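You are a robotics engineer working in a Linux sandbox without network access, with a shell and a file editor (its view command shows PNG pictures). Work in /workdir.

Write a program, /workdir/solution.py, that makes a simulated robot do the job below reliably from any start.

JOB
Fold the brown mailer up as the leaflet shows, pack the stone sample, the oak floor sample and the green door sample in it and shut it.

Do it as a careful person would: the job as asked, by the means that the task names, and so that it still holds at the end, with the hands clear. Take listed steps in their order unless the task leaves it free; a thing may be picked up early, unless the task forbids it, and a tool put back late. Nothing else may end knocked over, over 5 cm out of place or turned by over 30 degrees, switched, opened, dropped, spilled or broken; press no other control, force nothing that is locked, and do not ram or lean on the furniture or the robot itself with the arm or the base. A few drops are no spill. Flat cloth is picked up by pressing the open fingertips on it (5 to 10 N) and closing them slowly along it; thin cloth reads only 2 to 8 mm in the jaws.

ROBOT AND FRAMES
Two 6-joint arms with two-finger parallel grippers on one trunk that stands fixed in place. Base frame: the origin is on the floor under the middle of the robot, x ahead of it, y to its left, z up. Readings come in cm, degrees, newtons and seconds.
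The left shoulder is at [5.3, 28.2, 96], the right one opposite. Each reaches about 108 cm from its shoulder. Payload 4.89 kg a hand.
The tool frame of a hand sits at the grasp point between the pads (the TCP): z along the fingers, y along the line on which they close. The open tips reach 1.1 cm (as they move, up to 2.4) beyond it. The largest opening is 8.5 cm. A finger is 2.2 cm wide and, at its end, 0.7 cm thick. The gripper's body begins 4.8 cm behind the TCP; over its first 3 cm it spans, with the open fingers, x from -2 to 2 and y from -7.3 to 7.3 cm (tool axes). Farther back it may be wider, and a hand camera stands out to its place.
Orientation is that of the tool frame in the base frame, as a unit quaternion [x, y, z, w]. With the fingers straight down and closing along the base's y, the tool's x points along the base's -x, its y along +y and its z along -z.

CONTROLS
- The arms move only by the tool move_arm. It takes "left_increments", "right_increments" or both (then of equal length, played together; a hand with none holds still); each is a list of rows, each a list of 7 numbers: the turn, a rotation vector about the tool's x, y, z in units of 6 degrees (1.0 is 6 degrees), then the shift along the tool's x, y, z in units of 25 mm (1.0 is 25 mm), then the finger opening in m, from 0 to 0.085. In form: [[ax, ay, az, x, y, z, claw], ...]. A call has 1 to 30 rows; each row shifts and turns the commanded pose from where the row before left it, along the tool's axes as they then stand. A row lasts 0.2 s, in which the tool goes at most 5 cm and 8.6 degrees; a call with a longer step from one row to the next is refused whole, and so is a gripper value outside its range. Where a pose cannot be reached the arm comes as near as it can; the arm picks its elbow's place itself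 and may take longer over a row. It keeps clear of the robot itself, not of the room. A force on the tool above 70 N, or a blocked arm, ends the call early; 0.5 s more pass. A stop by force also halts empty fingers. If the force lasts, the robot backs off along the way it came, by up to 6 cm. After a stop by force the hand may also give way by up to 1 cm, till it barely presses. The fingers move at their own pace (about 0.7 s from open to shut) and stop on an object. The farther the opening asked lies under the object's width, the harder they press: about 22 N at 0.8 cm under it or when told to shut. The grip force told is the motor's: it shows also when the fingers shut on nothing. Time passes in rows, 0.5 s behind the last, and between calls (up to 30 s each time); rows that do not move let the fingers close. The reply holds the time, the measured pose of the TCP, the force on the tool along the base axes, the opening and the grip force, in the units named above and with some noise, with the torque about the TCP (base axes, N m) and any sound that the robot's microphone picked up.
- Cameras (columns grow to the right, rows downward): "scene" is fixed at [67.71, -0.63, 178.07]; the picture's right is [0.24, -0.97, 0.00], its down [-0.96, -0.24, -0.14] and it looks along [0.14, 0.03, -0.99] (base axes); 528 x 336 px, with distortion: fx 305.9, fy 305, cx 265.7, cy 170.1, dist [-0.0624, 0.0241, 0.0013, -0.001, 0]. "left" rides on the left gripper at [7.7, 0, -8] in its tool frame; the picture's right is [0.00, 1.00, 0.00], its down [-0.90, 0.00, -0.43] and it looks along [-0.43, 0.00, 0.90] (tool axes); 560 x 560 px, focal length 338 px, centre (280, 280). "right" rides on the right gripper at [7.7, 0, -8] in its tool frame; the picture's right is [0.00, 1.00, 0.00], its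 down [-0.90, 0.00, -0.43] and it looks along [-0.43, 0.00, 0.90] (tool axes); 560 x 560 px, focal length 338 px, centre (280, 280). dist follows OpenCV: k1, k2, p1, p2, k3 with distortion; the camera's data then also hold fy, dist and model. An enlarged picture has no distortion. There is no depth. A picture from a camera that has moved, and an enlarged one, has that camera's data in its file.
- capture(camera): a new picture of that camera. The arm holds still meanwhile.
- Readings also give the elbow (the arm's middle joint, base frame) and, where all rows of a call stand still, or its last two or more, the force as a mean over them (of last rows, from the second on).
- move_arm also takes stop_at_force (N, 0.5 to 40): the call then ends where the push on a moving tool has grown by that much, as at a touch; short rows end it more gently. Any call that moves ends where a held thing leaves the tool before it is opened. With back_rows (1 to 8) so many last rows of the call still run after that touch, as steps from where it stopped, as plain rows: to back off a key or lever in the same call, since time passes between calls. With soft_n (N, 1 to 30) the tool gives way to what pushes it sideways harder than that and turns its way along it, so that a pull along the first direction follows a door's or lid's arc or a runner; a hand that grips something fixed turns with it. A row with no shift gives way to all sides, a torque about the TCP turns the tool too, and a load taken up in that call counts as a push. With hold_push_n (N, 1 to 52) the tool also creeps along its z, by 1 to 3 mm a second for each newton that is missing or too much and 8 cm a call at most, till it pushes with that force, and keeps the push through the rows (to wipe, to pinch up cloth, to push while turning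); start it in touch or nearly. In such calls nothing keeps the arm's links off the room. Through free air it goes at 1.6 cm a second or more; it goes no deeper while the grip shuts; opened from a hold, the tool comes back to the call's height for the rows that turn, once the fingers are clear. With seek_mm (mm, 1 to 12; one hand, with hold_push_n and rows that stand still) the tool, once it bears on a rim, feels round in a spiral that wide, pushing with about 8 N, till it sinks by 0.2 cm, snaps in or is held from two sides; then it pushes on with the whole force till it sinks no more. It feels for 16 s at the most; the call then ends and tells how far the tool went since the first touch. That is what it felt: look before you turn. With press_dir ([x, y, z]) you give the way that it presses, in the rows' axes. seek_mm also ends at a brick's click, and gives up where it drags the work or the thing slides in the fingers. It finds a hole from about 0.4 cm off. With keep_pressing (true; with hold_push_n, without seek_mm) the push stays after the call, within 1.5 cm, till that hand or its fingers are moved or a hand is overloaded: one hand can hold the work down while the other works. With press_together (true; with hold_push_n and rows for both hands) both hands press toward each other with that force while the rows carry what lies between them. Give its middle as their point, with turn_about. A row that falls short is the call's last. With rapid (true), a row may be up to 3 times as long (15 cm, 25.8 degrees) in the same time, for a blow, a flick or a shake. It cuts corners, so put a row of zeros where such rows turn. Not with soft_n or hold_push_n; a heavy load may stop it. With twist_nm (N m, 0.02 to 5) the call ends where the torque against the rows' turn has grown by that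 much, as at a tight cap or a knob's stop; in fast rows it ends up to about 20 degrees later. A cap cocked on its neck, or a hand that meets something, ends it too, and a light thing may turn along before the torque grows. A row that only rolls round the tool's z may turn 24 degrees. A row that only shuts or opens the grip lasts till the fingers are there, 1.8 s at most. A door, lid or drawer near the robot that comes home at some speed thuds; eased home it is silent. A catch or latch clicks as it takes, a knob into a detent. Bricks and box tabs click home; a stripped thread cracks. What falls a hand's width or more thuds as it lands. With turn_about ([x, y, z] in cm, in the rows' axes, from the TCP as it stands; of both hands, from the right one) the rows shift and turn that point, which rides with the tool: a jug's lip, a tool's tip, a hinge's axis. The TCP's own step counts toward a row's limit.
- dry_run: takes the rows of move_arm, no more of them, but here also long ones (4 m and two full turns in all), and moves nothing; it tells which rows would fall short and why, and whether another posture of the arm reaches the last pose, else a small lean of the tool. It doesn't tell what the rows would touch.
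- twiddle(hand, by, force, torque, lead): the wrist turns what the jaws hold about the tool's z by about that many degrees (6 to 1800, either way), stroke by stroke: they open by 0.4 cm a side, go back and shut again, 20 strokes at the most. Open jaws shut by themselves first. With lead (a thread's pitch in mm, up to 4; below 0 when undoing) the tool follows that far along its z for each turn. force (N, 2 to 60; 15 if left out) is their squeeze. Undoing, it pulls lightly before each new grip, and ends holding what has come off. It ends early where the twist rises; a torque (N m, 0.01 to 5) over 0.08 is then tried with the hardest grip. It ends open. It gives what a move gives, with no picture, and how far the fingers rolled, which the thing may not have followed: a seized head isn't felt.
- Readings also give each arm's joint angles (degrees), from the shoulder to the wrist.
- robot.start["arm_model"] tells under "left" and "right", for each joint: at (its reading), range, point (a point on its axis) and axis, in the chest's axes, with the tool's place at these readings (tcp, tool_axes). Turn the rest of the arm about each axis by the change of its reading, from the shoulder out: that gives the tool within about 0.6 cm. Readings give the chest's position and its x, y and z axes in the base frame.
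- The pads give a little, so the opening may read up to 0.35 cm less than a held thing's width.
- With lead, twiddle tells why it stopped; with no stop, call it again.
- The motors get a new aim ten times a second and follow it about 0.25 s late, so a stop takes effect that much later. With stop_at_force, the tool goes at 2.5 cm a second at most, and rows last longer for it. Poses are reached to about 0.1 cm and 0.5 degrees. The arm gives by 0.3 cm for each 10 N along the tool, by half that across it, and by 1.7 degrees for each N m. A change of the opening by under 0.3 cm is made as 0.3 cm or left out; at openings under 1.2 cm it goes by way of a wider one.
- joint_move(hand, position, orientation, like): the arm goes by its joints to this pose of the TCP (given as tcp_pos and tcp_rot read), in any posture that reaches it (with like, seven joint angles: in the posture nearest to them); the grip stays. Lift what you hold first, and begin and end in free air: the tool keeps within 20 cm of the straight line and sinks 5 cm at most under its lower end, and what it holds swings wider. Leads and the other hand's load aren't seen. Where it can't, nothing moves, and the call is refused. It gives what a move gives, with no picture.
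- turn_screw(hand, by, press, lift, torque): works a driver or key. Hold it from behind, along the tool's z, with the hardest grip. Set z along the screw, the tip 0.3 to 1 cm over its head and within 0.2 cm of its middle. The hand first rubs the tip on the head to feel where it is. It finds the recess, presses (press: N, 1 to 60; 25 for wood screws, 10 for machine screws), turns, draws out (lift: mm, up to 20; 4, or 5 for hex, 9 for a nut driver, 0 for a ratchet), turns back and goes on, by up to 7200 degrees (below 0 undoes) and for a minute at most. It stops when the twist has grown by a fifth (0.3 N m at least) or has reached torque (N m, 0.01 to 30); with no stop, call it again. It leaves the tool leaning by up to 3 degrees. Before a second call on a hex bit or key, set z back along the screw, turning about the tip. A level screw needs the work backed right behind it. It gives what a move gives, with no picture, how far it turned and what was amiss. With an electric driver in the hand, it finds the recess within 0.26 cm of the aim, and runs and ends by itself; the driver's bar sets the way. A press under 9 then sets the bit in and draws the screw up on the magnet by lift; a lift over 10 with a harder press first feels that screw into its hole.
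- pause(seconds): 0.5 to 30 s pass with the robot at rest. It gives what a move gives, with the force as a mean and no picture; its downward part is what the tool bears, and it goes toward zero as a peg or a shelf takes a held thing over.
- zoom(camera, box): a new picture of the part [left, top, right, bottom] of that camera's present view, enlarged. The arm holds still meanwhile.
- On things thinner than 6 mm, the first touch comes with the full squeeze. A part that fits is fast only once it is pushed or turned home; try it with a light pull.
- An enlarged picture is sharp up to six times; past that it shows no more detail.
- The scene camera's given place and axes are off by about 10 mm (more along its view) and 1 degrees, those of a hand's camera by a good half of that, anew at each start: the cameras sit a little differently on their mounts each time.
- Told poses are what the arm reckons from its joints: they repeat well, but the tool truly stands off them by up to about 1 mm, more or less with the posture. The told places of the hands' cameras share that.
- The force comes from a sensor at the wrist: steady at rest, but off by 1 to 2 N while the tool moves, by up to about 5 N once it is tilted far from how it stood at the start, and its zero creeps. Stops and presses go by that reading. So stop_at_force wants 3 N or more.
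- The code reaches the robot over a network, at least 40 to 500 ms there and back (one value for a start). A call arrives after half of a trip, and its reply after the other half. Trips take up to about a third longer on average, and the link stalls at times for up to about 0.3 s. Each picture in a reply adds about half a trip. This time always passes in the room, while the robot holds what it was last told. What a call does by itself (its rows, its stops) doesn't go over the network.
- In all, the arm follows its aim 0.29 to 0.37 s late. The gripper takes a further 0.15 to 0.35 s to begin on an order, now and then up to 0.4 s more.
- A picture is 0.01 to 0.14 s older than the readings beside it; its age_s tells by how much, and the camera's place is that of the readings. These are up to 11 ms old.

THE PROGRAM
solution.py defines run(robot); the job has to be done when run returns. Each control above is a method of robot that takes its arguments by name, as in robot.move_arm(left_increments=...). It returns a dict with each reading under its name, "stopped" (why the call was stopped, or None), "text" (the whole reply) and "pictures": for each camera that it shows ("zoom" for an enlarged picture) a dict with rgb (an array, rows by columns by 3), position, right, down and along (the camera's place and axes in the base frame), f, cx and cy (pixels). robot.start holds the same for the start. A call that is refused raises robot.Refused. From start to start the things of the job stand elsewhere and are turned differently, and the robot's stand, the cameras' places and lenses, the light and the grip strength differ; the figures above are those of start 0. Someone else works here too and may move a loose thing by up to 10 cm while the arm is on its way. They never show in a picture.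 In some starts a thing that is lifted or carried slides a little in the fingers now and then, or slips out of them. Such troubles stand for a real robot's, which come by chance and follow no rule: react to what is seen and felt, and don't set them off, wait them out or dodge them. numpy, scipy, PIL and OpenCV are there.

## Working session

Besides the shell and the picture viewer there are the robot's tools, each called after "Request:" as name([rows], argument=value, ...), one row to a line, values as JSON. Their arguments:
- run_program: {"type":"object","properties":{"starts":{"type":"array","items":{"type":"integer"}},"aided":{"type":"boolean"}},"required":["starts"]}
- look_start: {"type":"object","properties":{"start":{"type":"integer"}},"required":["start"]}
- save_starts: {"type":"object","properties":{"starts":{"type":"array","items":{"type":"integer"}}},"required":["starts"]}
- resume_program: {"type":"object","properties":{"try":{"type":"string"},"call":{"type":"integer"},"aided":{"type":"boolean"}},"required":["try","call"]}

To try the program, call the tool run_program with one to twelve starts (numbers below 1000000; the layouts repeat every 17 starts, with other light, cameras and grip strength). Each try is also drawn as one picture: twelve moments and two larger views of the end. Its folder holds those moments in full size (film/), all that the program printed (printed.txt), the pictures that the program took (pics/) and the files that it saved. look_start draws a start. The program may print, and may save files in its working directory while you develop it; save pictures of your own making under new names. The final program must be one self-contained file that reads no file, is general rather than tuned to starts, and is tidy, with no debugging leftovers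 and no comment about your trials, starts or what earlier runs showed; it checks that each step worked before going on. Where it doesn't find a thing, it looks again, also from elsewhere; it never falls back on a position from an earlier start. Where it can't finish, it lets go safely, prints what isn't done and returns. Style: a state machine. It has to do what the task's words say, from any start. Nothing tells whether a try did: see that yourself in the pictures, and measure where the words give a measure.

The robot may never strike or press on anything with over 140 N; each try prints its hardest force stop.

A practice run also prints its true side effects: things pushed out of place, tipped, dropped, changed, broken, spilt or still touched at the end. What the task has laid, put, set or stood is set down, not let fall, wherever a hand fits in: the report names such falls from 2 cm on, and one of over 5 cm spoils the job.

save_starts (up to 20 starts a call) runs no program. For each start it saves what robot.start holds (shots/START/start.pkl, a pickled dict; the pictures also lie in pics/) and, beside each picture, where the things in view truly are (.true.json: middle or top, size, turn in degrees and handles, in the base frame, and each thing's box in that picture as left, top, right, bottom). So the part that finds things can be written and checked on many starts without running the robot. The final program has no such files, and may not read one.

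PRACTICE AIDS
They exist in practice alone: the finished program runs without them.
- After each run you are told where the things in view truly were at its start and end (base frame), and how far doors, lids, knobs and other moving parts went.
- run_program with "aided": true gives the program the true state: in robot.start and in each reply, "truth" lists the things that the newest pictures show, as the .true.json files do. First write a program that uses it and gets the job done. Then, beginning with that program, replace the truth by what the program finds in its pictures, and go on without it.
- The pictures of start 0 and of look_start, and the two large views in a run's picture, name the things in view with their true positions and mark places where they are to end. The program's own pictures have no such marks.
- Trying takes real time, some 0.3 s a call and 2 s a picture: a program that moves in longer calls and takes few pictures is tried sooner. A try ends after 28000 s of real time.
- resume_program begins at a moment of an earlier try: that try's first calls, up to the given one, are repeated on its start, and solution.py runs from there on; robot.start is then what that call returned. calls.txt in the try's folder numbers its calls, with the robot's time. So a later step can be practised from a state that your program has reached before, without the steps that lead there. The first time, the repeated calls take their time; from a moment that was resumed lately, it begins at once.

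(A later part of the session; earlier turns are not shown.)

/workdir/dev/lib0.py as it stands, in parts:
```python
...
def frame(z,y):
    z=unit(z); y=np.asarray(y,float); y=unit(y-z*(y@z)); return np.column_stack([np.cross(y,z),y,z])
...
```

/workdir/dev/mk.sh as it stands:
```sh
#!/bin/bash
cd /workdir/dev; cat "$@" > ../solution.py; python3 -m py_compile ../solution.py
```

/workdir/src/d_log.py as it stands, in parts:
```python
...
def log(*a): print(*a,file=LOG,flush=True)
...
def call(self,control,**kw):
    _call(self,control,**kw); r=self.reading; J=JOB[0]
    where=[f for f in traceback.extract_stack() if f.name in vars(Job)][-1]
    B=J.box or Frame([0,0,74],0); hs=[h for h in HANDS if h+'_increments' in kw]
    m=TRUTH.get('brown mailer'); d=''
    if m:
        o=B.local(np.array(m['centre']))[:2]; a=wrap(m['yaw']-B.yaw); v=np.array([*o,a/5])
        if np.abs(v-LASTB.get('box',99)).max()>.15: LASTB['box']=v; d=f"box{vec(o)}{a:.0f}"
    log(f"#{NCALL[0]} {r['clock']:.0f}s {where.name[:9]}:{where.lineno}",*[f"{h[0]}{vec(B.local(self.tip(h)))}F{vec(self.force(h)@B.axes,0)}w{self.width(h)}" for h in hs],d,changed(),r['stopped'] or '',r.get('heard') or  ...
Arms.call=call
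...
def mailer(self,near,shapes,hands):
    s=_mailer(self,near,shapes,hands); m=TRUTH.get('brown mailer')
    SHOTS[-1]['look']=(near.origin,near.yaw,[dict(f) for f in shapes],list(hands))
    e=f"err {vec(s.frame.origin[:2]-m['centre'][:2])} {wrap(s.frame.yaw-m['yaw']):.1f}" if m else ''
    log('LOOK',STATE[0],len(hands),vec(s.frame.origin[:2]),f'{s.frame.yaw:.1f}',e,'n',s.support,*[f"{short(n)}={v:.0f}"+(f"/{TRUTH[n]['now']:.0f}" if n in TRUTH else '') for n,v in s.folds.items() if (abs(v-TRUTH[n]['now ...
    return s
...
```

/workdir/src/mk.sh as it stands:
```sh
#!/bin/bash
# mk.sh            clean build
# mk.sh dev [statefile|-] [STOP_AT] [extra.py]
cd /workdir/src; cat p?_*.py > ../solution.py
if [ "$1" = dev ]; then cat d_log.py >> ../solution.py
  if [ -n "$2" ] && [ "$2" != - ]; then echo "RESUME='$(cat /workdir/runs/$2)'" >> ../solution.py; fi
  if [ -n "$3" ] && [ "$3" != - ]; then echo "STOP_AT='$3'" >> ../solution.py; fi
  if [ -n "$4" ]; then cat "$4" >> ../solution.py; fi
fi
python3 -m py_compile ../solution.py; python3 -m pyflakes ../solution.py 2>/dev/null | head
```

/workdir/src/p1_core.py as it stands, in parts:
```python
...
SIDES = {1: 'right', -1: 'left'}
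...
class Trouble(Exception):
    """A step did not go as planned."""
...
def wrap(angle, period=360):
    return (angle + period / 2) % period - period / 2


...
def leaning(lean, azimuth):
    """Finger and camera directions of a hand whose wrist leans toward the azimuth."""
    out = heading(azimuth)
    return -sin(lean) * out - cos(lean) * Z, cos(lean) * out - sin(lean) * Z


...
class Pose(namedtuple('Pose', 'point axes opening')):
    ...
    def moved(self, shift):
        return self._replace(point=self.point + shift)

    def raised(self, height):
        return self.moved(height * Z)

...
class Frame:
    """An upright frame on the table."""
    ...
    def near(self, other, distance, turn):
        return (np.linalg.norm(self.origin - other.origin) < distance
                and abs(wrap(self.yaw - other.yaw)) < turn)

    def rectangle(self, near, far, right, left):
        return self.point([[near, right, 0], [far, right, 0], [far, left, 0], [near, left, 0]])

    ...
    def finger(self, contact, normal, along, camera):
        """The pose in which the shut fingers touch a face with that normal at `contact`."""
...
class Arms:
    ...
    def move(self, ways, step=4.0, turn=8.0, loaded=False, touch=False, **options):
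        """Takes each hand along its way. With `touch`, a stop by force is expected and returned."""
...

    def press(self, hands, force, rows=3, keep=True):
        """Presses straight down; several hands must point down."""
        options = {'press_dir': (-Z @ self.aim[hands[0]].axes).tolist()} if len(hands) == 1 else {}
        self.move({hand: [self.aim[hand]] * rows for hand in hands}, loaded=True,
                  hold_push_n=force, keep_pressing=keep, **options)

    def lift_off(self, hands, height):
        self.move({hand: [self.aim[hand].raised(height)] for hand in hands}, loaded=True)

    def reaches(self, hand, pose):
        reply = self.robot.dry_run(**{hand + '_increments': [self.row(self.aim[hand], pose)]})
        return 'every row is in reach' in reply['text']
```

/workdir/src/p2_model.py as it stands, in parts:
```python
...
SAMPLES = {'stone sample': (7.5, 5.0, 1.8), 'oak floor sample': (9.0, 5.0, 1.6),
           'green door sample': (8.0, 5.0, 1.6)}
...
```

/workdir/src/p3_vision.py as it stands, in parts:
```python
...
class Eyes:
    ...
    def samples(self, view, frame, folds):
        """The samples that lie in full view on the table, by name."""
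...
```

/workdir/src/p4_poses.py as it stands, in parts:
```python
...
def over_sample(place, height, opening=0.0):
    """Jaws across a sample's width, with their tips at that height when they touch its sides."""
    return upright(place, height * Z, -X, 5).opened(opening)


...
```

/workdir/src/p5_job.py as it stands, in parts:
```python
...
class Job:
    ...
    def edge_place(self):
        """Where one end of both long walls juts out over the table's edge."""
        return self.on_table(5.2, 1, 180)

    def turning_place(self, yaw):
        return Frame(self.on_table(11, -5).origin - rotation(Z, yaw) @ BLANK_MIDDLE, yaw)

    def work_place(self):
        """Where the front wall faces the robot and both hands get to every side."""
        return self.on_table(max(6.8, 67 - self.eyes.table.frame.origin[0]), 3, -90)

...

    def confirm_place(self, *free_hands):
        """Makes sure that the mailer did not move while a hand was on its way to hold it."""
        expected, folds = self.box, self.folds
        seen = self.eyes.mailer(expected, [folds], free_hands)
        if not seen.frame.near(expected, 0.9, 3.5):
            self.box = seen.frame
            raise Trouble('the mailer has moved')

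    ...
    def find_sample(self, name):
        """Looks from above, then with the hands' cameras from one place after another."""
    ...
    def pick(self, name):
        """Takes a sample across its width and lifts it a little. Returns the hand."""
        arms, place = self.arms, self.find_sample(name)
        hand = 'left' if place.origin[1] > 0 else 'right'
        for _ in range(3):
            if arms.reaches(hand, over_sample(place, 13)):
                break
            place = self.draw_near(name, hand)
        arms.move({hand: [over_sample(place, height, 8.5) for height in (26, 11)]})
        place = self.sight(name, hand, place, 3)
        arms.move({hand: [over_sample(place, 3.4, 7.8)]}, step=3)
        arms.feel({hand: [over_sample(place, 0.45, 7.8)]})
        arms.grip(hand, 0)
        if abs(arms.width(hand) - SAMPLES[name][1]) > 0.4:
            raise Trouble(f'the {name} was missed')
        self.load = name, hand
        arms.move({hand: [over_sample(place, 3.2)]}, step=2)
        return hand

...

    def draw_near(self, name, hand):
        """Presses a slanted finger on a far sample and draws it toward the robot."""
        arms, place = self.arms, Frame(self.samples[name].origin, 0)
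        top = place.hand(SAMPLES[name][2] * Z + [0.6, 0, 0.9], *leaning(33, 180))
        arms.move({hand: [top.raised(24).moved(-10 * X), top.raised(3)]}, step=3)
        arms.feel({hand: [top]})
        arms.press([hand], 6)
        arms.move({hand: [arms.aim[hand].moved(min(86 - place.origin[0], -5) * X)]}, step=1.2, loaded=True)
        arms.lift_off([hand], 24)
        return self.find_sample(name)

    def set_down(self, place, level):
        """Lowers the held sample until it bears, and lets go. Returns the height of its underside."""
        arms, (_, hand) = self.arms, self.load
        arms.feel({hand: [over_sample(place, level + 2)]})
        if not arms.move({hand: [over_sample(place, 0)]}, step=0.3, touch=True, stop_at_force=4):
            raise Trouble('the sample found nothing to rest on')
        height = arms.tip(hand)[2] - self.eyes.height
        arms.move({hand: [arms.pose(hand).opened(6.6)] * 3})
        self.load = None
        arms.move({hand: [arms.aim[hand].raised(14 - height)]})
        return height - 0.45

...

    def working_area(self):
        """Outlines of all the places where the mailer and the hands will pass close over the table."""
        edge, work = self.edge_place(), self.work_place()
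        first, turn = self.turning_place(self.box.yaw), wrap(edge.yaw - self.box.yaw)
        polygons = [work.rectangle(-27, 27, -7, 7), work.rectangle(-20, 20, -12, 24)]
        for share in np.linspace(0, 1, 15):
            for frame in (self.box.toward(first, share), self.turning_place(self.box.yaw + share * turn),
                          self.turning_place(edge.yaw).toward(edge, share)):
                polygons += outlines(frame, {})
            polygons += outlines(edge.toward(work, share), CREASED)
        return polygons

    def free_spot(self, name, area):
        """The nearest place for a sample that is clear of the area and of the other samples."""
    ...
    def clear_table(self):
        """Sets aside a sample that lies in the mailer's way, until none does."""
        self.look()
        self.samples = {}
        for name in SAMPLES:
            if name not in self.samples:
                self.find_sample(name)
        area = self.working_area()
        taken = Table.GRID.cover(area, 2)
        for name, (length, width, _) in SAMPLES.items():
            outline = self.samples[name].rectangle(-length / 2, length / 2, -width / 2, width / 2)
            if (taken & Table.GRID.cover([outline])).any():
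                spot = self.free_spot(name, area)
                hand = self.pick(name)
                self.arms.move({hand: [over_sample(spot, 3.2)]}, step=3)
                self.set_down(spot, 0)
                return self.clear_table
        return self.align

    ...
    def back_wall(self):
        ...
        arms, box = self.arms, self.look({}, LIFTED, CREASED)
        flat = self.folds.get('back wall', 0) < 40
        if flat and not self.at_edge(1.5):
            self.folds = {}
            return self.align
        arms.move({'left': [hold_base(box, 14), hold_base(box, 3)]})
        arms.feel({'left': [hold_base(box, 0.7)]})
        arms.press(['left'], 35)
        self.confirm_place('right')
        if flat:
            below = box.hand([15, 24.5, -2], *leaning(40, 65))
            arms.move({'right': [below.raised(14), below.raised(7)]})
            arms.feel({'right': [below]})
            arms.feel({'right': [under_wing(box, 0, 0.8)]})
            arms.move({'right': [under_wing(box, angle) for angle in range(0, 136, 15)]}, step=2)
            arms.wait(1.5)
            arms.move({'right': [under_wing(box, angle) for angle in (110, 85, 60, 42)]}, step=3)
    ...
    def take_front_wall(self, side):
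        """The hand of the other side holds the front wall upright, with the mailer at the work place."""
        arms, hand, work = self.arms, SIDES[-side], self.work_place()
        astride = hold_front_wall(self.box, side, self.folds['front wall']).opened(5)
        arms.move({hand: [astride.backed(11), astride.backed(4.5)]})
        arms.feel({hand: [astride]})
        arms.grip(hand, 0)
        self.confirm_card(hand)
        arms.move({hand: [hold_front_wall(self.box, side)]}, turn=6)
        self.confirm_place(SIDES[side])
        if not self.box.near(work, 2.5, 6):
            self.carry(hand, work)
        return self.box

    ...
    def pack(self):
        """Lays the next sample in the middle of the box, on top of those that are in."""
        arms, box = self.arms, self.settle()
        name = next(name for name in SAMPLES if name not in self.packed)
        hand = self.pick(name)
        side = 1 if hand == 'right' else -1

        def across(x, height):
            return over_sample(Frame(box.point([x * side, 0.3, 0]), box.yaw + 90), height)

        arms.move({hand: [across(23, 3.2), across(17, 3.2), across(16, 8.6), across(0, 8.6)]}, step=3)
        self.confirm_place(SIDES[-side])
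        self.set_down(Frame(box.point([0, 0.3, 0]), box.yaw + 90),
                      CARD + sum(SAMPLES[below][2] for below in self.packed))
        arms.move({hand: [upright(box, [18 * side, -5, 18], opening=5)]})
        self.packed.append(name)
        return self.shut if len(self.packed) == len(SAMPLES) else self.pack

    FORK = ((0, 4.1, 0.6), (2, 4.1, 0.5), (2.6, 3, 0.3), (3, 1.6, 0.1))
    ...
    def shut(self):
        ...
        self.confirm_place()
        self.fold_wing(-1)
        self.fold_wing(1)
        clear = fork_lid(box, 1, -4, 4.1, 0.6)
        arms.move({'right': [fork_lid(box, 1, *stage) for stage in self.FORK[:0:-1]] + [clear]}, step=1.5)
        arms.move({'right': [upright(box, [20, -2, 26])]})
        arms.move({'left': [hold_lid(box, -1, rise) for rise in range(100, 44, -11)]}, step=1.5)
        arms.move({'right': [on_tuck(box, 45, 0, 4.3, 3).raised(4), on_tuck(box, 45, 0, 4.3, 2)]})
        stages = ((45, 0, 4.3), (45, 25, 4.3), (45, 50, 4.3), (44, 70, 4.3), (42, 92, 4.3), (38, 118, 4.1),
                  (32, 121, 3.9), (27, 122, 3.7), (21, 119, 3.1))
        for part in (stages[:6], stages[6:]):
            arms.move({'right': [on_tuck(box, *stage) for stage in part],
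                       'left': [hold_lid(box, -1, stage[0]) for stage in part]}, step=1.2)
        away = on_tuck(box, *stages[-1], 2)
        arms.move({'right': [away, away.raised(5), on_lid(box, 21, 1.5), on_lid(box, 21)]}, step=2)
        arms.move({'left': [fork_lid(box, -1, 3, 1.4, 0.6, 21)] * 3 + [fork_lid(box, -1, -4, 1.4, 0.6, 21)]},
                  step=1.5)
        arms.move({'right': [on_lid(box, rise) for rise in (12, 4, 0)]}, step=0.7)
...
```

```bash
cd /workdir; python3 - <<'EOF'
p='/workdir/src/p5_job.py'; s=open(p).read()
s=s.replace('''    def confirm_place(self, *free_hands):
        """Makes sure that the mailer did not move while a hand was on its way to hold it."""
        expected, folds = self.box, self.folds
        seen = self.eyes.mailer(expected, [folds], free_hands)
        if not seen.frame.near(expected, 0.9, 3.5):
''','''    def confirm_place(self, free_hands=(), held_folds=()):
        """Makes sure that the mailer did not move while a hand was on its way to it."""
        seen = self.eyes.mailer(self.box, [{**self.folds, **dict(held_folds)}], free_hands)
        if not seen.frame.near(self.box, 0.9, 3.5):
''')
s=s.replace("self.confirm_place('right')","self.confirm_place(['right'])").replace("self.confirm_place(SIDES[side])","self.confirm_place([SIDES[side]], {'front wall': 90})").replace("self.confirm_place(SIDES[-side])","self.confirm_place([SIDES[-side]])")
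open(p,'w').write(s)
EOF
sed -i "s/r\['stopped'\] or '',/('STOP:'+r['stopped'].split(': ',1)[-1][:(9 if 'as was asked' in r['stopped'] else 70)]) if r['stopped'] else '',/" src/d_log.py
cat > dev/lg <<'EOF'
#!/bin/bash
# lg RUN [from] [to]: lines by call number; without numbers a digest
f=$(ls -d /workdir/runs/$1* | head -1)/log.txt
if [ -z "$2" ]; then grep -E '^(STATE|TROUBLE|END|SHOWS|NOTE)|click|thud|STOP' $f | grep -vE 'SHOWS.* 0.[01].$|set_down.*STOP:the force ?$' | sed -E 's/^(#[0-9]+) .*(click, click|click)$/\1 \2/' | cut -c1-170 | tr '\n' ';' | sed 's/STATE //g'; echo
else awk -v a=$2 -v b=${3:-9999} '/^#/{n=substr($1,2)+0} n>=a&&n<=b' $f | cut -c1-170; fi
EOF
src/mk.sh dev 041_start10/state_162.txt
```

```text
(no output)
```

Request:
resume_program(try="041_start10", call=162, aided=true)

```text
start 10: the program ran to its end; ended at 749 s after 265 calls; force stops 0; side effects: none; picture: runs/042_start10/film.png
truly, at the start (base frame, cm): brown mailer middle [81.3, 5.4, 74.1], turned 142.0 degrees; stone sample middle [81.6, 43.1, 74.9], turned 145.0 degrees; brown mailer inside top [81.1, 5.1, 74.3], turned 142.0 degrees; oak floor sample middle [78.1, -46.1, 74.8], turned 14.0 degrees; green door sample middle [104.3, 20.6, 74.8], turned -51.0 degrees; brown mailer tuck flap middle [64.6, -16.1, 74.1], turned to -0.0 degrees (shut 90.0, open 0.0); brown mailer right lid wing middle [61.2, -2.5, 74.1], turned to 0.0 degrees (shut 90.0, open 0.0); brown mailer lid middle [70.0, -9.2, 74.1], turned to -0.0 degrees (shut 90.0, open 0.0); brown mailer left lid wing middle [78.7, -16.0, 74.1], turned to 0.0 degrees (shut 90.0, open 0.0); brown mailer right back ear middle [66.0, 5.7, 74.1], turned to 0.0 degrees (shut 90.0, open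 0.0); brown mailer right front ear middle [77.3, 20.2, 74.1], turned to -0.0 degrees (shut 90.0, open 0.0); brown mailer right inner wall middle [65.6, 17.6, 74.1], turned to 0.0 degrees (shut 90.0, open 0.0); brown mailer back wall middle [75.6, -2.0, 74.1], turned to -0.0 degrees (shut 90.0, open 0.0); brown mailer right wall top middle [68.3, 15.5, 74.1], turned to 0.0 degrees (shut 90.0, open 0.0); brown mailer right outer wall middle [71.1, 13.4, 74.1], turned to 0.0 degrees (shut 90.0, open 0.0); brown mailer left back ear middle [85.4, -9.3, 74.1], turned to 0.0 degrees (shut 90.0, open 0.0)
truly, at the end (base frame, cm): brown mailer middle [69.0, 2.7, 74.1], turned -90.0 degrees; stone sample middle [69.2, 2.8, 75.2], turned -179.0 degrees; brown mailer inside top [69.4, 2.7, 74.3], turned -90.0 degrees; oak floor sample middle [69.1, 2.9, 76.9], turned 0.0 degrees; green door sample middle [102.0, 20.6, 74.8], turned -48.0 degrees; brown mailer left lid wing middle [76.5, 13.8, 86.4], turned to 1.4 degrees (shut 90.0, open 0.0); brown mailer left wall top middle [69.0, 12.2, 80.4], turned to 91.5 degrees (shut 90.0, open 0.0); brown mailer right lid wing middle [76.7, -8.2, 86.4], turned to 1.3 degrees (shut 90.0, open 0.0); brown mailer tuck flap middle [78.8, 2.8, 94.8], turned to -1.3 degrees (shut 90.0, open 0.0); brown mailer left outer wall middle [69.0, 12.6, 77.3], turned to 89.6 degrees (shut 90.0, open 0.0); brown mailer left inner wall middle [69.0, 11.9, 77.3], turned to 87.8 degrees (shut 90.0, open 0.0); brown mailer right wall top middle [69.1, -6.8, 80.4], turned to 92.9 degrees (shut 90.0, open 0.0); brown mailer lid middle [76.6, 2.8, 86.3], turned to -14.5 degrees (shut 90.0, open 0.0); brown mailer right outer wall middle [69.1, -7.1,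 77.3], turned to 89.6 degrees (shut 90.0, open 0.0); brown mailer right inner wall middle [69.1, -6.4, 77.3], turned to 86.5 degrees (shut 90.0, open 0.0)
truly, parts that move: brown mailer tuck flap turns from 90 (shut) to 0 (open) degrees: -0 at the start, -3.5 to -0 on the way, -1.3 at the end; brown mailer right lid wing turns from 90 (shut) to 0 (open) degrees: 0 at the start, 0 to 7.5 on the way, 1.3 at the end; brown mailer lid turns from 90 (shut) to 0 (open) degrees: -0 at the start, -37.8 to 5.7 on the way, -14.5 at the end; brown mailer left lid wing turns from 90 (shut) to 0 (open) degrees: 0 at the start, 0 to 3.2 on the way, 1.4 at the end; brown mailer right back ear turns from 90 (shut) to 0 (open) degrees: 0 at the start, -78.1 to 163.9 on the way, 89.6 at the end; brown mailer right front ear turns from 90 (shut) to 0 (open) degrees: -0 at the start, -0 to 170.7 on the way, 89.6 at the end; brown mailer right inner wall turns from 90 (shut) to 0 (open) degrees: 0 at the start, 0 to 109 on the way, 86.5 at the end; brown mailer back wall turns from 90 (shut) to 0 (open) degrees: -0 at the start, -0 to 161.1 on the way, 90.5 at the end
pack: a hand fell short (left)
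pack: a hand fell short (left)
pack: a hand fell short (left)
pack: a hand fell short (left)
pack: a hand fell short (left)
Not done: pack the green door sample, shut the mailer
```

```bash
cd /workdir; dev/lg 042; dev/lg 042 182 193; f=runs/042_start10/log.txt; n=$(grep -n -m1 TROUBLE $f | cut -d: -f1); sed -n "$((n-16)),$((n+16))p" $f | cut -c1-150
```

```text
side_wall #162;#188 click;side_wall #196;#218 click;pack #226;pack #245;pack #271;TROUBLE a hand fell short (left);pack #303;TROUBLE a hand fell short (left);pack #334;TROUBLE a hand fell short (left);pack #365;TROUBLE a hand fell short (left);pack #396;TROUBLE a hand fell short (left);END pack bawa=90 frwa=90 Lbaea=90 Lfrea=90 Linwa=88 Louwa=90 Lwato=92 li=-14 Rbaea=90 Rfrea=90 Rinwa=86 Rouwa=90 Rwato=93;
#182 318s pinch_wal:1255 r[8.5 -0.1 1.6]F[-1 0 2]w3.53  Rfrea=94 Rinwa=53  
#183 319s pinch_wal:1257 r[9 -0.1 1.4]F[-7 -1 0]w2.6 box[0.3 0]0 Rbaea=90 Rfrea=90 Rinwa=64  
#184 321s pinch_wal:1258 r[9.6 0 1.6]F[1 0 -2]w0.92 box[0 0]0 Rinwa=109 Rwato=71  
#185 323s pinch_wal:1262 r[9.5 0 9.4]F[0 0 0]w4.03  Rinwa=100 Rwato=79  
#186 324s side_wall:1277 r[9.5 0 9.3]F[0 0 -1]w0.0    
#187 326s side_wall:1278 r[9.4 0 7.3]F[0 -1 0]w0.0    
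#188 328s side_wall:1279 r[9.3 0 6.4]F[1 -7 25]w0.0  Rinwa=86 Rwato=94  click, click
#189 329s side_wall:1280 r[9.4 0 11.1]F[0 0 0]w0.0    
#190 330s side_wall:1281 r[20 -4 18]F[0 0 0]w0.0    
#191 333s rest:888 r[33.8 -9.7 36]F[-1 1 1]w0.0    
#192 336s leave_fro:1185 l[-6 -6.2 15]F[0 0 0]w3.47    
#193 339s rest:888 l[-28 -8.8 36.1]F[1 0 -1]w0.0    
LOOK side_wall 2 [69.2 3.1] -89.3 err [0 0.1] -0.3 n 573
SHOWS still_shows 0.00
STATE side_wall #196
LOOK side_wall 2 [69.2 3.1] -89.3 err [0 0.1] -0.3 n 570
SAMPLES scene gre [103.9 20.7] err [0 0.1] 0
#286 484s draw_near:965 l[-17.3 35.5 5.2]F[2 0 2]w0.0    
#287 485s draw_near:966 l[-17.1 35.6 2.5]F[1 0 1]w0.0    
#288 487s draw_near:967 l[-17.1 35.6 2.1]F[1 0 2]w0.0    
#289 490s draw_near:968 l[-17.4 17.7 2]F[1 1 2]w0.0    
#290 492s draw_near:969 l[-17.4 17.5 26]F[1 -1 1]w0.0    
#291 495s rest:888 l[-27.9 -8.8 36]F[1 1 -1]w0.0    
SAMPLES scene gre [103.9 20.6] err [0 0] 0
#294 500s draw_near:965 l[-17.1 35.3 5.2]F[2 0 1]w0.0    
#295 502s draw_near:966 l[-17.1 35.5 2.5]F[2 0 2]w0.0    
#296 503s draw_near:967 l[-17.1 35.5 2.1]F[1 0 2]w0.0    
#297 507s draw_near:968 l[-17.4 17.7 1.9]F[1 1 2]w0.0 box[0.2 -0.1]0   
#298 509s draw_near:969 l[-17.4 17.6 25.9]F[1 0 1]w0.0    
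#299 512s rest:888 l[-28 -8.9 35.9]F[1 1 0]w0.0    
SAMPLES scene gre [103.8 20.6] err [-0.1 0] 2
#301 515s pick:942 l[-20 23.7 29.2]F[0 0 0]w8.51    
TROUBLE a hand fell short (left)
#302 516s let_go:855 l[-20 23.7 29.2]F[0 0 0]w8.51    
#303 519s rest:888 l[-27.9 -8.9 35.9]F[1 1 -1]w0.0    
STATE pack #303
LOOK pack 2 [69.1 2.9] -89.3 err [0 0.1] -0.3 n 607
SAMPLES scene gre [103.8 20.7] err [-0.1 0.1] -1
#309 525s draw_near:965 l[-17.3 35.4 5.4]F[2 -1 1]w0.0 box[0.1 0]0   
#310 527s draw_near:966 l[-17.4 35.6 2.4]F[1 0 1]w0.0    
#311 528s draw_near:967 l[-17.3 35.6 2.1]F[2 -1 1]w0.0    
#312 532s draw_near:968 l[-17.6 17.6 2]F[1 0 1]w0.0  gre@[103.3, 20.6, 74.8]-48  
#313 534s draw_near:969 l[-17.7 17.7 26]F[2 0 1]w0.0    
#314 536s rest:888 l[-28.2 -8.8 35.9]F[1 1 0]w0.0    
SAMPLES scene gre [103.2 20.6] err [-0.1 0] 1
#317 542s draw_near:965 l[-17.1 34.8 5.4]F[1 -1 2]w0.0    
#318 544s draw_near:966 l[-17.2 35 2.5]F[2 0 1]w0.0    
#319 545s draw_near:967 l[-17.2 35 2.1]F[2 0 1]w0.0    
#320 549s draw_near:968 l[-17.5 17.8 2.1]F[1 1 1]w0.0    
```

```bash
cd /workdir
python3 - <<'EOF'
p='/workdir/src/p5_job.py'; s=open(p).read()
a=s.index("    def draw_near(self"); b=s.index("    def set_down(self")
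s=s[:a]+'''    def draw_near(self, name, hand):
        """Presses a slanted finger on a far sample and draws it toward the robot."""
        arms, place = self.arms, Frame(self.samples[name].origin, 0)
        shift = self.free_spot(name, self.work_area()).origin - place.origin
        top = place.finger(SAMPLES[name][2] * Z, Z, *leaning(33, 180))
        arms.move({hand: [top.raised(24).moved(-10 * X), top.raised(3)]}, step=3)
        if not arms.move({hand: [top.raised(-0.7)]}, step=0.5, touch=True, stop_at_force=4):
            raise Trouble(f'the {name} was missed')
        arms.press([hand], 7)
        arms.move({hand: [arms.aim[hand].moved(shift)]}, step=1.2, loaded=True, **arms.pressing([hand], 7))
        arms.lift_off([hand], 24)
        return self.find_sample(name)

'''+s[b:]
s=s.replace('''        for _ in range(3):
            if arms.reaches(hand, over_sample(place, 13)):
                break
            place = self.draw_near(name, hand)
        arms.move({hand: [over_sample(place, height, 8.5) for height in (26, 11)]})
''','''        for drawn in range(4):
            if arms.reaches(hand, over_sample(place, 13)):
                break
            if drawn == 3:
                raise Trouble(f'the {name} is out of reach')
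            place = self.draw_near(name, hand)
        arms.move({hand: [over_sample(place, 26, 8.5).moved(min(0, 82 - place.origin[0]) * X),
                          over_sample(place, 11, 8.5)]})
''')
s=s.replace('''    def working_area(self):
        """Outlines of all the places where the mailer and the hands will pass close over the table."""
        edge, work = self.edge_place(), self.work_place()
        first, turn = self.turning_place(self.box.yaw), wrap(edge.yaw - self.box.yaw)
        polygons = [work.rectangle(-27, 27, -7, 7), work.rectangle(-20, 20, -12, 24)]
''','''    def work_area(self):
        """Outlines of the room that the mailer and the hands need at the work place."""
        work = self.work_place()
        return [work.rectangle(-27, 27, -7, 7), work.rectangle(-20, 20, -12, 24)]

    def swept_area(self):
        """Outlines of all the places where the mailer will pass on its way to the work place."""
        edge, work = self.edge_place(), self.work_place()
        first, turn = self.turning_place(self.box.yaw), wrap(edge.yaw - self.box.yaw)
        polygons = self.work_area()
''').replace("area = self.working_area()","area = self.swept_area()")
s=s.replace("        self.packed.append(name)\n","        self.packed.append(name)\n        del self.samples[name]\n")
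open(p,'w').write(s)
p='/workdir/src/p1_core.py'; s=open(p).read()
a=s.index("    def press(self"); b=s.index("    def lift_off(")
s=s[:a]+'''    def pressing(self, hands, force):
        """The options of a move that presses straight down; several hands must point down."""
        if len(hands) > 1:
            return {'hold_push_n': force}
        return {'hold_push_n': force, 'press_dir': (-Z @ self.aim[hands[0]].axes).tolist()}

    def press(self, hands, force, rows=3, keep=True):
        self.move({hand: [self.aim[hand]] * rows for hand in hands}, loaded=True, keep_pressing=keep,
                  **self.pressing(hands, force))

'''+s[b:]
open(p,'w').write(s)
EOF
src/mk.sh dev 042_start10/state_271.txt; head -3 runs/042_start10/calls.txt; tail -1 runs/042_start10/calls.txt
```

```text
1 1.8 s move_arm
2 1.9 s capture
3 6.0 s move_arm
427 749.2 s move_arm
```

Request:
resume_program(try="042_start10", call=271, aided=true)

```text
start 10: the program ran to its end; ended at 587 s after 66 calls; force stops 0; side effects: none; picture: runs/043_start10/film.png
truly, at the start (base frame, cm): brown mailer middle [81.3, 5.4, 74.1], turned 142.0 degrees; stone sample middle [81.6, 43.1, 74.9], turned 145.0 degrees; brown mailer inside top [81.1, 5.1, 74.3], turned 142.0 degrees; oak floor sample middle [78.1, -46.1, 74.8], turned 14.0 degrees; green door sample middle [104.3, 20.6, 74.8], turned -51.0 degrees; brown mailer tuck flap middle [64.6, -16.1, 74.1], turned to -0.0 degrees (shut 90.0, open 0.0); brown mailer right lid wing middle [61.2, -2.5, 74.1], turned to 0.0 degrees (shut 90.0, open 0.0); brown mailer lid middle [70.0, -9.2, 74.1], turned to -0.0 degrees (shut 90.0, open 0.0); brown mailer left lid wing middle [78.7, -16.0, 74.1], turned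 to 0.0 degrees (shut 90.0, open 0.0); brown mailer right back ear middle [66.0, 5.7, 74.1], turned to 0.0 degrees (shut 90.0, open 0.0); brown mailer right front ear middle [77.3, 20.2, 74.1], turned to -0.0 degrees (shut 90.0, open 0.0); brown mailer right inner wall middle [65.6, 17.6, 74.1], turned to 0.0 degrees (shut 90.0, open 0.0); brown mailer back wall middle [75.6, -2.0, 74.1], turned to -0.0 degrees (shut 90.0, open 0.0); brown mailer right wall top middle [68.3, 15.5, 74.1], turned to 0.0 degrees (shut 90.0, open 0.0); brown mailer right outer wall middle [71.1, 13.4, 74.1], turned to 0.0 degrees (shut 90.0, open 0.0); brown mailer left back ear middle [85.4, -9.3, 74.1], turned to 0.0 degrees (shut 90.0, open 0.0)
truly, at the end (base frame, cm): brown mailer middle [69.6, 3.1, 74.1], turned -88.0 degrees; brown mailer left wall top middle [69.2, 12.6, 80.4], turned to 91.5 degrees (shut 90.0, open 0.0); brown mailer left outer wall middle [69.2, 12.9, 77.3], turned to 89.6 degrees (shut 90.0, open 0.0); brown mailer left lid wing middle [69.3, 11.2, 77.9], turned to 103.3 degrees (shut 90.0, open 0.0); brown mailer left inner wall middle [69.2, 12.2, 77.3], turned to 87.8 degrees (shut 90.0, open 0.0); brown mailer right wall top middle [70.0, -6.4, 80.4], turned to 92.8 degrees (shut 90.0, open 0.0); brown mailer right outer wall middle [70.0, -6.8, 77.3], turned to 89.6 degrees (shut 90.0, open 0.0); brown mailer lid middle [69.7, 3.1, 80.2], turned to 91.2 degrees (shut 90.0, open 0.0); brown mailer right inner wall middle [70.0, -6.1, 77.3], turned to 86.5 degrees (shut 90.0, open 0.0); brown mailer right lid wing middle [70.0, -5.3, 77.9], turned to 98.3 degrees (shut 90.0, open 0.0)
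truly, parts that move: brown mailer tuck flap turns from 90 (shut) to 0 (open) degrees: -0 at the start, -1.3 to 108.8 on the way, 88.4 at the end; brown mailer right lid wing turns from 90 (shut) to 0 (open) degrees: 0 at the start, -0.5 to 172 on the way, 98.3 at the end; brown mailer lid turns from 90 (shut) to 0 (open) degrees: -0 at the start, -18.7 to 91.2 on the way, 91.2 at the end; brown mailer left lid wing turns from 90 (shut) to 0 (open) degrees: 0 at the start, 0 to 172 on the way, 103.3 at the end; brown mailer right back ear turns from 90 (shut) to 0 (open) degrees: 0 at the start, 0 to 91.8 on the way, 89.5 at the end; brown mailer right front ear turns from 90 (shut) to 0 (open) degrees: -0 at the start, -0 to 95.9 on the way, 89.5 at the end; brown mailer right inner wall turns from 90 (shut) to 0 (open) degrees: 0 at the start, 0 to 109 on the way, 86.5 at the end; brown mailer back wall turns from 90 (shut) to 0 (open) degrees: -0 at the start, -0 to 91.2 on the way, 91 at the end
The mailer is folded, packed and shut.
```

```bash
cd /workdir; dev/lg 043 275 | grep -vE "rest:|fold_wing" | cut -c1-150
```

```text
#278 466s draw_near:973 l[-17.1 36.3 5.3]F[2 0 1]w0.0    
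#279 469s draw_near:974 l[-17.1 36.2 2]F[1 0 2]w0.0   STOP:the force 
#280 470s draw_near:976 l[-17.1 36.2 2]F[1 -1 6]w0.0    
#281 477s draw_near:977 l[-40.1 9.6 2]F[4 2 7]w0.0  gre@[77.4, 43.3, 74.8]-51  
#282 479s draw_near:977 l[-46.2 2.5 2]F[4 2 8]w0.0  gre@[70.2, 49.2, 74.8]-51  
#283 481s draw_near:978 l[-46.2 2.5 25.7]F[2 0 1]w0.0    
SAMPLES scene gre [70.2 49.1] err [0 -0.1] 2
#287 487s pick:948 l[-46 1.8 12]F[-1 1 0]w8.51    
SAMPLES left gre [70.5 49.2] err [0.3 0] 0
#289 488s pick:951 l[-46.1 2 4.2]F[0 1 0]w7.84    
#290 490s pick:952 l[-46.1 2 1.2]F[0 1 0]w7.84    
#291 492s pick:953 l[-46.1 2 0.5]F[0 0 1]w5.01    
#292 494s pick:957 l[-46.1 2 3.2]F[0 0 0]w5.01  gre@[70.3, 49.4, 77.5]-51  
#293 498s pack:1326 l[0 0.2 8.4]F[0 0 0]w5.01  gre@[69.1, 3.0, 82.8]1  
LOOK pack 1 [69.2 3.1] -89.2 err [0.1 0] -0.2 n 292
#296 500s set_down:984 l[0 0.3 5.7]F[0 0 0]w5.01  gre@[69.2, 3.1, 80.1]1  
#297 503s set_down:985 l[0 0.3 4.2]F[0 1 2]w5.01  gre@[69.2, 3.0, 78.5]1 STOP:the force 
#298 504s set_down:988 l[0 0.3 4.5]F[0 0 0]w6.61    
#299 506s set_down:990 l[0 0.3 14.4]F[0 0 0]w6.61    
#300 508s pack:1330 l[-18.1 -4.9 18]F[0 0 0]w5.01    
STATE shut #300
LOOK shut 2 [69.2 3.1] -89.2 err [0.1 0] -0.2 n 606
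#305 514s shut:1356 l[-12.2 8.5 14]F[1 1 -1]w8.51 r[12.1 8.6 14]F[-2 2 0]w8.48    
#306 517s shut:1358 l[-10.9 8.4 13.4]F[3 0 -1]w0.31 r[10.9 8.4 13.5]F[-4 3 0]w0.28    
LOOK shut 0 [69.1 3.1] -89.1 err [0 0.1] -0.1 n 149
#322 558s shut:1365 r[12.7 7.2 13.8]F[-2 3 0]w4.09  Rliwi=98  
#323 562s shut:1366 r[20.1 -2.1 25.9]F[0 1 -1]w0.0    
#324 565s shut:1367 l[-5.6 0.8 11.7]F[2 1 2]w0.76 box[0.3 0.2]1 li=41  
#325 567s shut:1368 r[-2 -2.7 19.5]F[0 0 0]w0.0    
#326 570s shut:1372 l[-5.7 0.4 10.8]F[2 2 -1]w0.76 r[-2 -5.3 9.4]F[-1 -4 3]w0.0 box[0.2 0.5]1 li=50 tufl=109  
#327 572s shut:1372 l[-5.7 -0.8 9]F[2 4 2]w0.76 r[-2 -6 7]F[0 -5 1]w0.0 box[0.1 0.5]2 li=66  
#328 574s shut:1375 r[0 -2 10.7]F[0 2 4]w0.0  tufl=103  
#329 577s shut:1376 l[-12.7 -0.8 9.1]F[3 0 0]w1.43 box[0 0.4]1 Lliwi=103 li=67  
#330 579s shut:1378 r[0 -2.9 7]F[0 -1 2]w0.0  li=88 tufl=92  
#331 580s shut:1379 r[0 -2.8 6.4]F[1 -3 11]w0.0  li=91 tufl=88  
#332 582s shut:1380 r[0 -2.8 15.9]F[0 -1 0]w0.0    
#333 583s shut:1381 l[-16.7 -0.8 19.2]F[2 0 -1]w1.43    
LOOK shut 2 [69.6 3.1] -87.5 err [0 0] 0.5 n 638
SHOWS still_shows 0.00
END shut bawa=91 frwa=89 Lbaea=90 Lfrea=90 Linwa=88 Lliwi=103 Louwa=90 Lwato=92 li=91 Rbaea=90 Rfrea=90 Rinwa=86 Rliwi=98 Rouwa=90 Rwato=93 tufl=88
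```

```bash
cd /workdir; python3 - <<'EOF'
p='/workdir/src/p5_job.py'; s=open(p).read()
s=s.replace("""(38, 118, 4.1),
                  (32, 121, 3.9), (27, 122, 3.7), (21, 119, 3.1))""","""(38, 122, 4.1),
                  (32, 126, 3.9), (27, 127, 3.7), (21, 122, 3.1))""")
open(p,'w').write(s)
EOF
src/mk.sh dev 041_start10/state_189.txt pack
```

```text
(no output)
```

Request:
resume_program(try="041_start10", call=189, aided=true)

```text
start 10: the program ran to its end; ended at 529 s after 101 calls; force stops 0; side effects: none; picture: runs/044_start10/film.png
truly, at the start (base frame, cm): brown mailer middle [81.3, 5.4, 74.1], turned 142.0 degrees; stone sample middle [81.6, 43.1, 74.9], turned 145.0 degrees; brown mailer inside top [81.1, 5.1, 74.3], turned 142.0 degrees; oak floor sample middle [78.1, -46.1, 74.8], turned 14.0 degrees; green door sample middle [104.3, 20.6, 74.8], turned -51.0 degrees; brown mailer tuck flap middle [64.6, -16.1, 74.1], turned to -0.0 degrees (shut 90.0, open 0.0); brown mailer right lid wing middle [61.2, -2.5, 74.1], turned to 0.0 degrees (shut 90.0, open 0.0); brown mailer lid middle [70.0, -9.2, 74.1], turned to -0.0 degrees (shut 90.0, open 0.0); brown mailer left lid wing middle [78.7, -16.0, 74.1], turned to 0.0 degrees (shut 90.0, open 0.0); brown mailer right back ear middle [66.0, 5.7, 74.1], turned to 0.0 degrees (shut 90.0, open 0.0); brown mailer right front ear middle [77.3, 20.2, 74.1], turned to -0.0 degrees (shut 90.0, open 0.0); brown mailer right inner wall middle [65.6, 17.6, 74.1], turned to 0.0 degrees (shut 90.0, open 0.0); brown mailer back wall middle [75.6, -2.0, 74.1], turned to -0.0 degrees (shut 90.0, open 0.0); brown mailer right wall top middle [68.3, 15.5, 74.1], turned to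 0.0 degrees (shut 90.0, open 0.0); brown mailer right outer wall middle [71.1, 13.4, 74.1], turned to 0.0 degrees (shut 90.0, open 0.0); brown mailer left back ear middle [85.4, -9.3, 74.1], turned to 0.0 degrees (shut 90.0, open 0.0)
truly, at the end (base frame, cm): brown mailer middle [71.1, 3.6, 74.2], turned -95.0 degrees; stone sample middle [81.6, 43.1, 74.9], turned 145.0 degrees; brown mailer inside top [71.5, 3.6, 74.3], turned -95.0 degrees; oak floor sample middle [78.1, -46.1, 74.8], turned 14.0 degrees; green door sample middle [104.3, 20.6, 74.8], turned -51.0 degrees; brown mailer left lid wing middle [80.5, 13.8, 86.2], turned to 0.2 degrees (shut 90.0, open 0.0); brown mailer left front ear middle [66.5, 13.3, 78.2], turned to 95.2 degrees (shut 90.0, open 0.0); brown mailer right lid wing middle [78.4, -8.2, 86.2], turned to 1.2 degrees (shut 90.0, open 0.0); brown mailer right inner wall middle [69.9, -8.8, 81.1], turned to 39.6 degrees (shut 90.0, open 0.0); brown mailer right wall top middle [69.7, -11.0, 78.5], turned to 55.4 degrees (shut 90.0, open 0.0); brown mailer left inner wall middle [72.9, 23.4, 74.2], turned to 0.2 degrees (shut 90.0, open 0.0); brown mailer tuck flap middle [82.4, 2.6, 94.3], turned to -1.2 degrees (shut 90.0, open 0.0); brown mailer left wall top middle [72.5, 20.0, 74.2], turned to 0.3 degrees (shut 90.0, open 0.0); brown mailer left back ear middle [75.4, 12.6, 77.3], turned to 91.5 degrees (shut 90.0, open 0.0); brown mailer left outer wall middle [72.2, 16.5, 74.2], turned to -0.0 degrees (shut 90.0, open 0.0); brown mailer right front ear middle [64.8, -5.1, 78.2], turned to 96.0 degrees (shut 90.0, open 0.0)
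truly, parts that move: brown mailer tuck flap turns from 90 (shut) to 0 (open) degrees: -0 at the start, -1.3 to -0 on the way, -1.2 at the end; brown mailer right lid wing turns from 90 (shut) to 0 (open) degrees: 0 at the start, 0 to 1.3 on the way, 1.2 at the end; brown mailer lid turns from 90 (shut) to 0 (open) degrees: -0 at the start, -17 to -0 on the way, -17 at the end; brown mailer left lid wing turns from 90 (shut) to 0 (open) degrees: 0 at the start, 0 to 0.2 on the way, 0.2 at the end; brown mailer right back ear turns from 90 (shut) to 0 (open) degrees: 0 at the start, 0 to 131.8 on the way, 85.4 at the end; brown mailer right front ear turns from 90 (shut) to 0 (open) degrees: -0 at the start, -0 to 140.5 on the way, 96 at the end; brown mailer right inner wall turns from 90 (shut) to 0 (open) degrees: 0 at the start, 0 to 72.7 on the way, 39.6 at the end; brown mailer back wall turns from 90 (shut) to 0 (open) degrees: -0 at the start, -0 to 90.9 on the way, 87.5 at the end
side_wall: stopped in row 4 (right hand): the held thing left the tool
side_wall: stopped in row 3 (right hand): the held thing left the tool
side_wall: the right hand does not hold the card
side_wall: stopped in row 4 (right hand): the held thing left the tool
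side_wall: the right hand does not hold the card
Not done: fold the mailer up, pack the stone sample, pack the oak floor sample, pack the green door sample, shut the mailer
```

```bash
cd /workdir; dev/lg 044; dev/lg 044 189 216 | cut -c1-150
```

```text
side_wall #189;#202 355s pinch_wal:1269 r[8.8 0 2.7]F[1 -1 3]w5.21 box[0 0.1]1 Rbaea=93 Rfrea=96 Rinwa=47 Rouwa=58 Rwato=69 STOP:the held thing left the tool; the commanded pose is now ;TROUBLE stopped in row 4 (right hand): the held thing left the tool;side_wall #207;#220 389s pinch_wal:1269 r[8.4 0.1 2.9]F[0 0 4]w5.21  Rbaea=106 Rfrea=105 Rinwa=50 Rouwa=60 Rwato=66 STOP:the held thing left the tool; the commanded pose is now the meas;TROUBLE stopped in row 3 (right hand): the held thing left the tool;side_wall #225;TROUBLE the right hand does not hold the card;side_wall #249;#262 471s pinch_wal:1269 r[8.7 0 2.7]F[1 0 4]w5.07  Rbaea=88 Rfrea=93 Rinwa=45 Rouwa=58 Rwato=70 STOP:the held thing left the tool; the commanded pose is now the measured;TROUBLE stopped in row 4 (right hand): the held thing left the tool;side_wall #267;TROUBLE the right hand does not hold the card;#287 516s let_go:859 l[-6 -6.2 3.1]F[0 0 0]w2.8 box[-0.4 0.5]-3 frwa=71 Rfrea=107 Rinwa=48 Rouwa=37 STOP:the held thing left the tool; the commanded pose is now the measu;END side_wall bawa=88 frwa=61 Lbaea=92 Lfrea=95 li=-17 Rbaea=85 Rfrea=96 Rinwa=40 Rouwa=36 Rwato=55;
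#193 337s take_fron:1187 l[-6 -10.3 6.6]F[1 -1 1]w5.01 box[0.2 0]-0 bawa=90 frwa=58 Lbaea=92 Lfrea=95 li=-17 Rbaea=90 Rfrea=87 Rinwa=40 Rouwa=51 Rwato
#194 339s take_fron:1188 l[-6 -7.9 2.9]F[1 0 1]w5.01    
#195 341s take_fron:1189 l[-5.9 -7.7 2.6]F[1 0 1]w0.28    
#196 343s take_fron:1191 l[-6 -6.2 3]F[0 -1 3]w0.28  frwa=90  
LOOK side_wall 1 [69.2 2.9] -88.6 err [0 0.5] 0.4 n 252 Rbaea=96/90 Rfrea=97/87 Rouwa=43/51 Rinwa=50/40
#199 347s roll_spru:1258 r[16.2 -0.1 7.8]F[0 0 0]w5.01    
#200 351s roll_spru:1259 r[8.4 0 6.9]F[1 0 0]w5.01  bawa=88 Rouwa=56 Rwato=60  
#201 352s pinch_wal:1268 r[8.3 0 3.8]F[3 1 6]w5.68 box[-0.2 0.1]1 Rbaea=132 Rfrea=138 Rinwa=42 Rouwa=62 Rwato=73  
#202 355s pinch_wal:1269 r[8.8 0 2.7]F[1 -1 3]w5.21 box[0 0.1]1 Rbaea=93 Rfrea=96 Rinwa=47 Rouwa=58 Rwato=69 STOP:the held thing left the tool; the co
TROUBLE stopped in row 4 (right hand): the held thing left the tool
#203 357s let_go:859 l[-6.1 -6.2 3.1]F[-1 0 0]w2.8  frwa=84 Rbaea=91 Rfrea=94 Rinwa=43 Rouwa=56 Rwato=72  
#204 360s let_go:862 l[-6.1 -6.1 25.7]F[0 0 0]w2.8    
#205 362s let_go:859 r[8.8 0.1 3.9]F[0 -2 7]w7.67 box[-0.2 0.1]1 frwa=75 Rfrea=79 Rouwa=43 Rwato=70  
#206 365s let_go:862 r[8.6 0.1 26.6]F[0 0 0]w7.53  frwa=58 Rinwa=40 Rwato=55  
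#207 368s rest:892 l[-28.7 -8.4 36.1]F[1 0 -1]w0.0 r[33.1 -9.9 36.1]F[-1 0 0]w0.0    
STATE side_wall #207
LOOK side_wall 2 [69.3 2.7] -88.4 err [0 0] -0.4 n 386 Rfrea=97/78 Rinwa=50/40
#211 372s take_fron:1187 l[-6 -10.3 6.6]F[1 -1 1]w5.01 box[0 0]0   
#212 374s take_fron:1188 l[-6 -7.8 2.8]F[1 -1 2]w5.01    
#213 376s take_fron:1189 l[-6 -7.6 2.6]F[1 0 2]w0.28 box[0 0.1]-1   
#214 378s take_fron:1191 l[-6 -6.2 3]F[0 0 1]w0.28 box[0.1 0]0 frwa=89 Rfrea=85  
LOOK side_wall 1 [69.3 2.7] -88.1 err [0 0.1] -0.1 n 283 Rfrea=97/85 Rinwa=50/40
```

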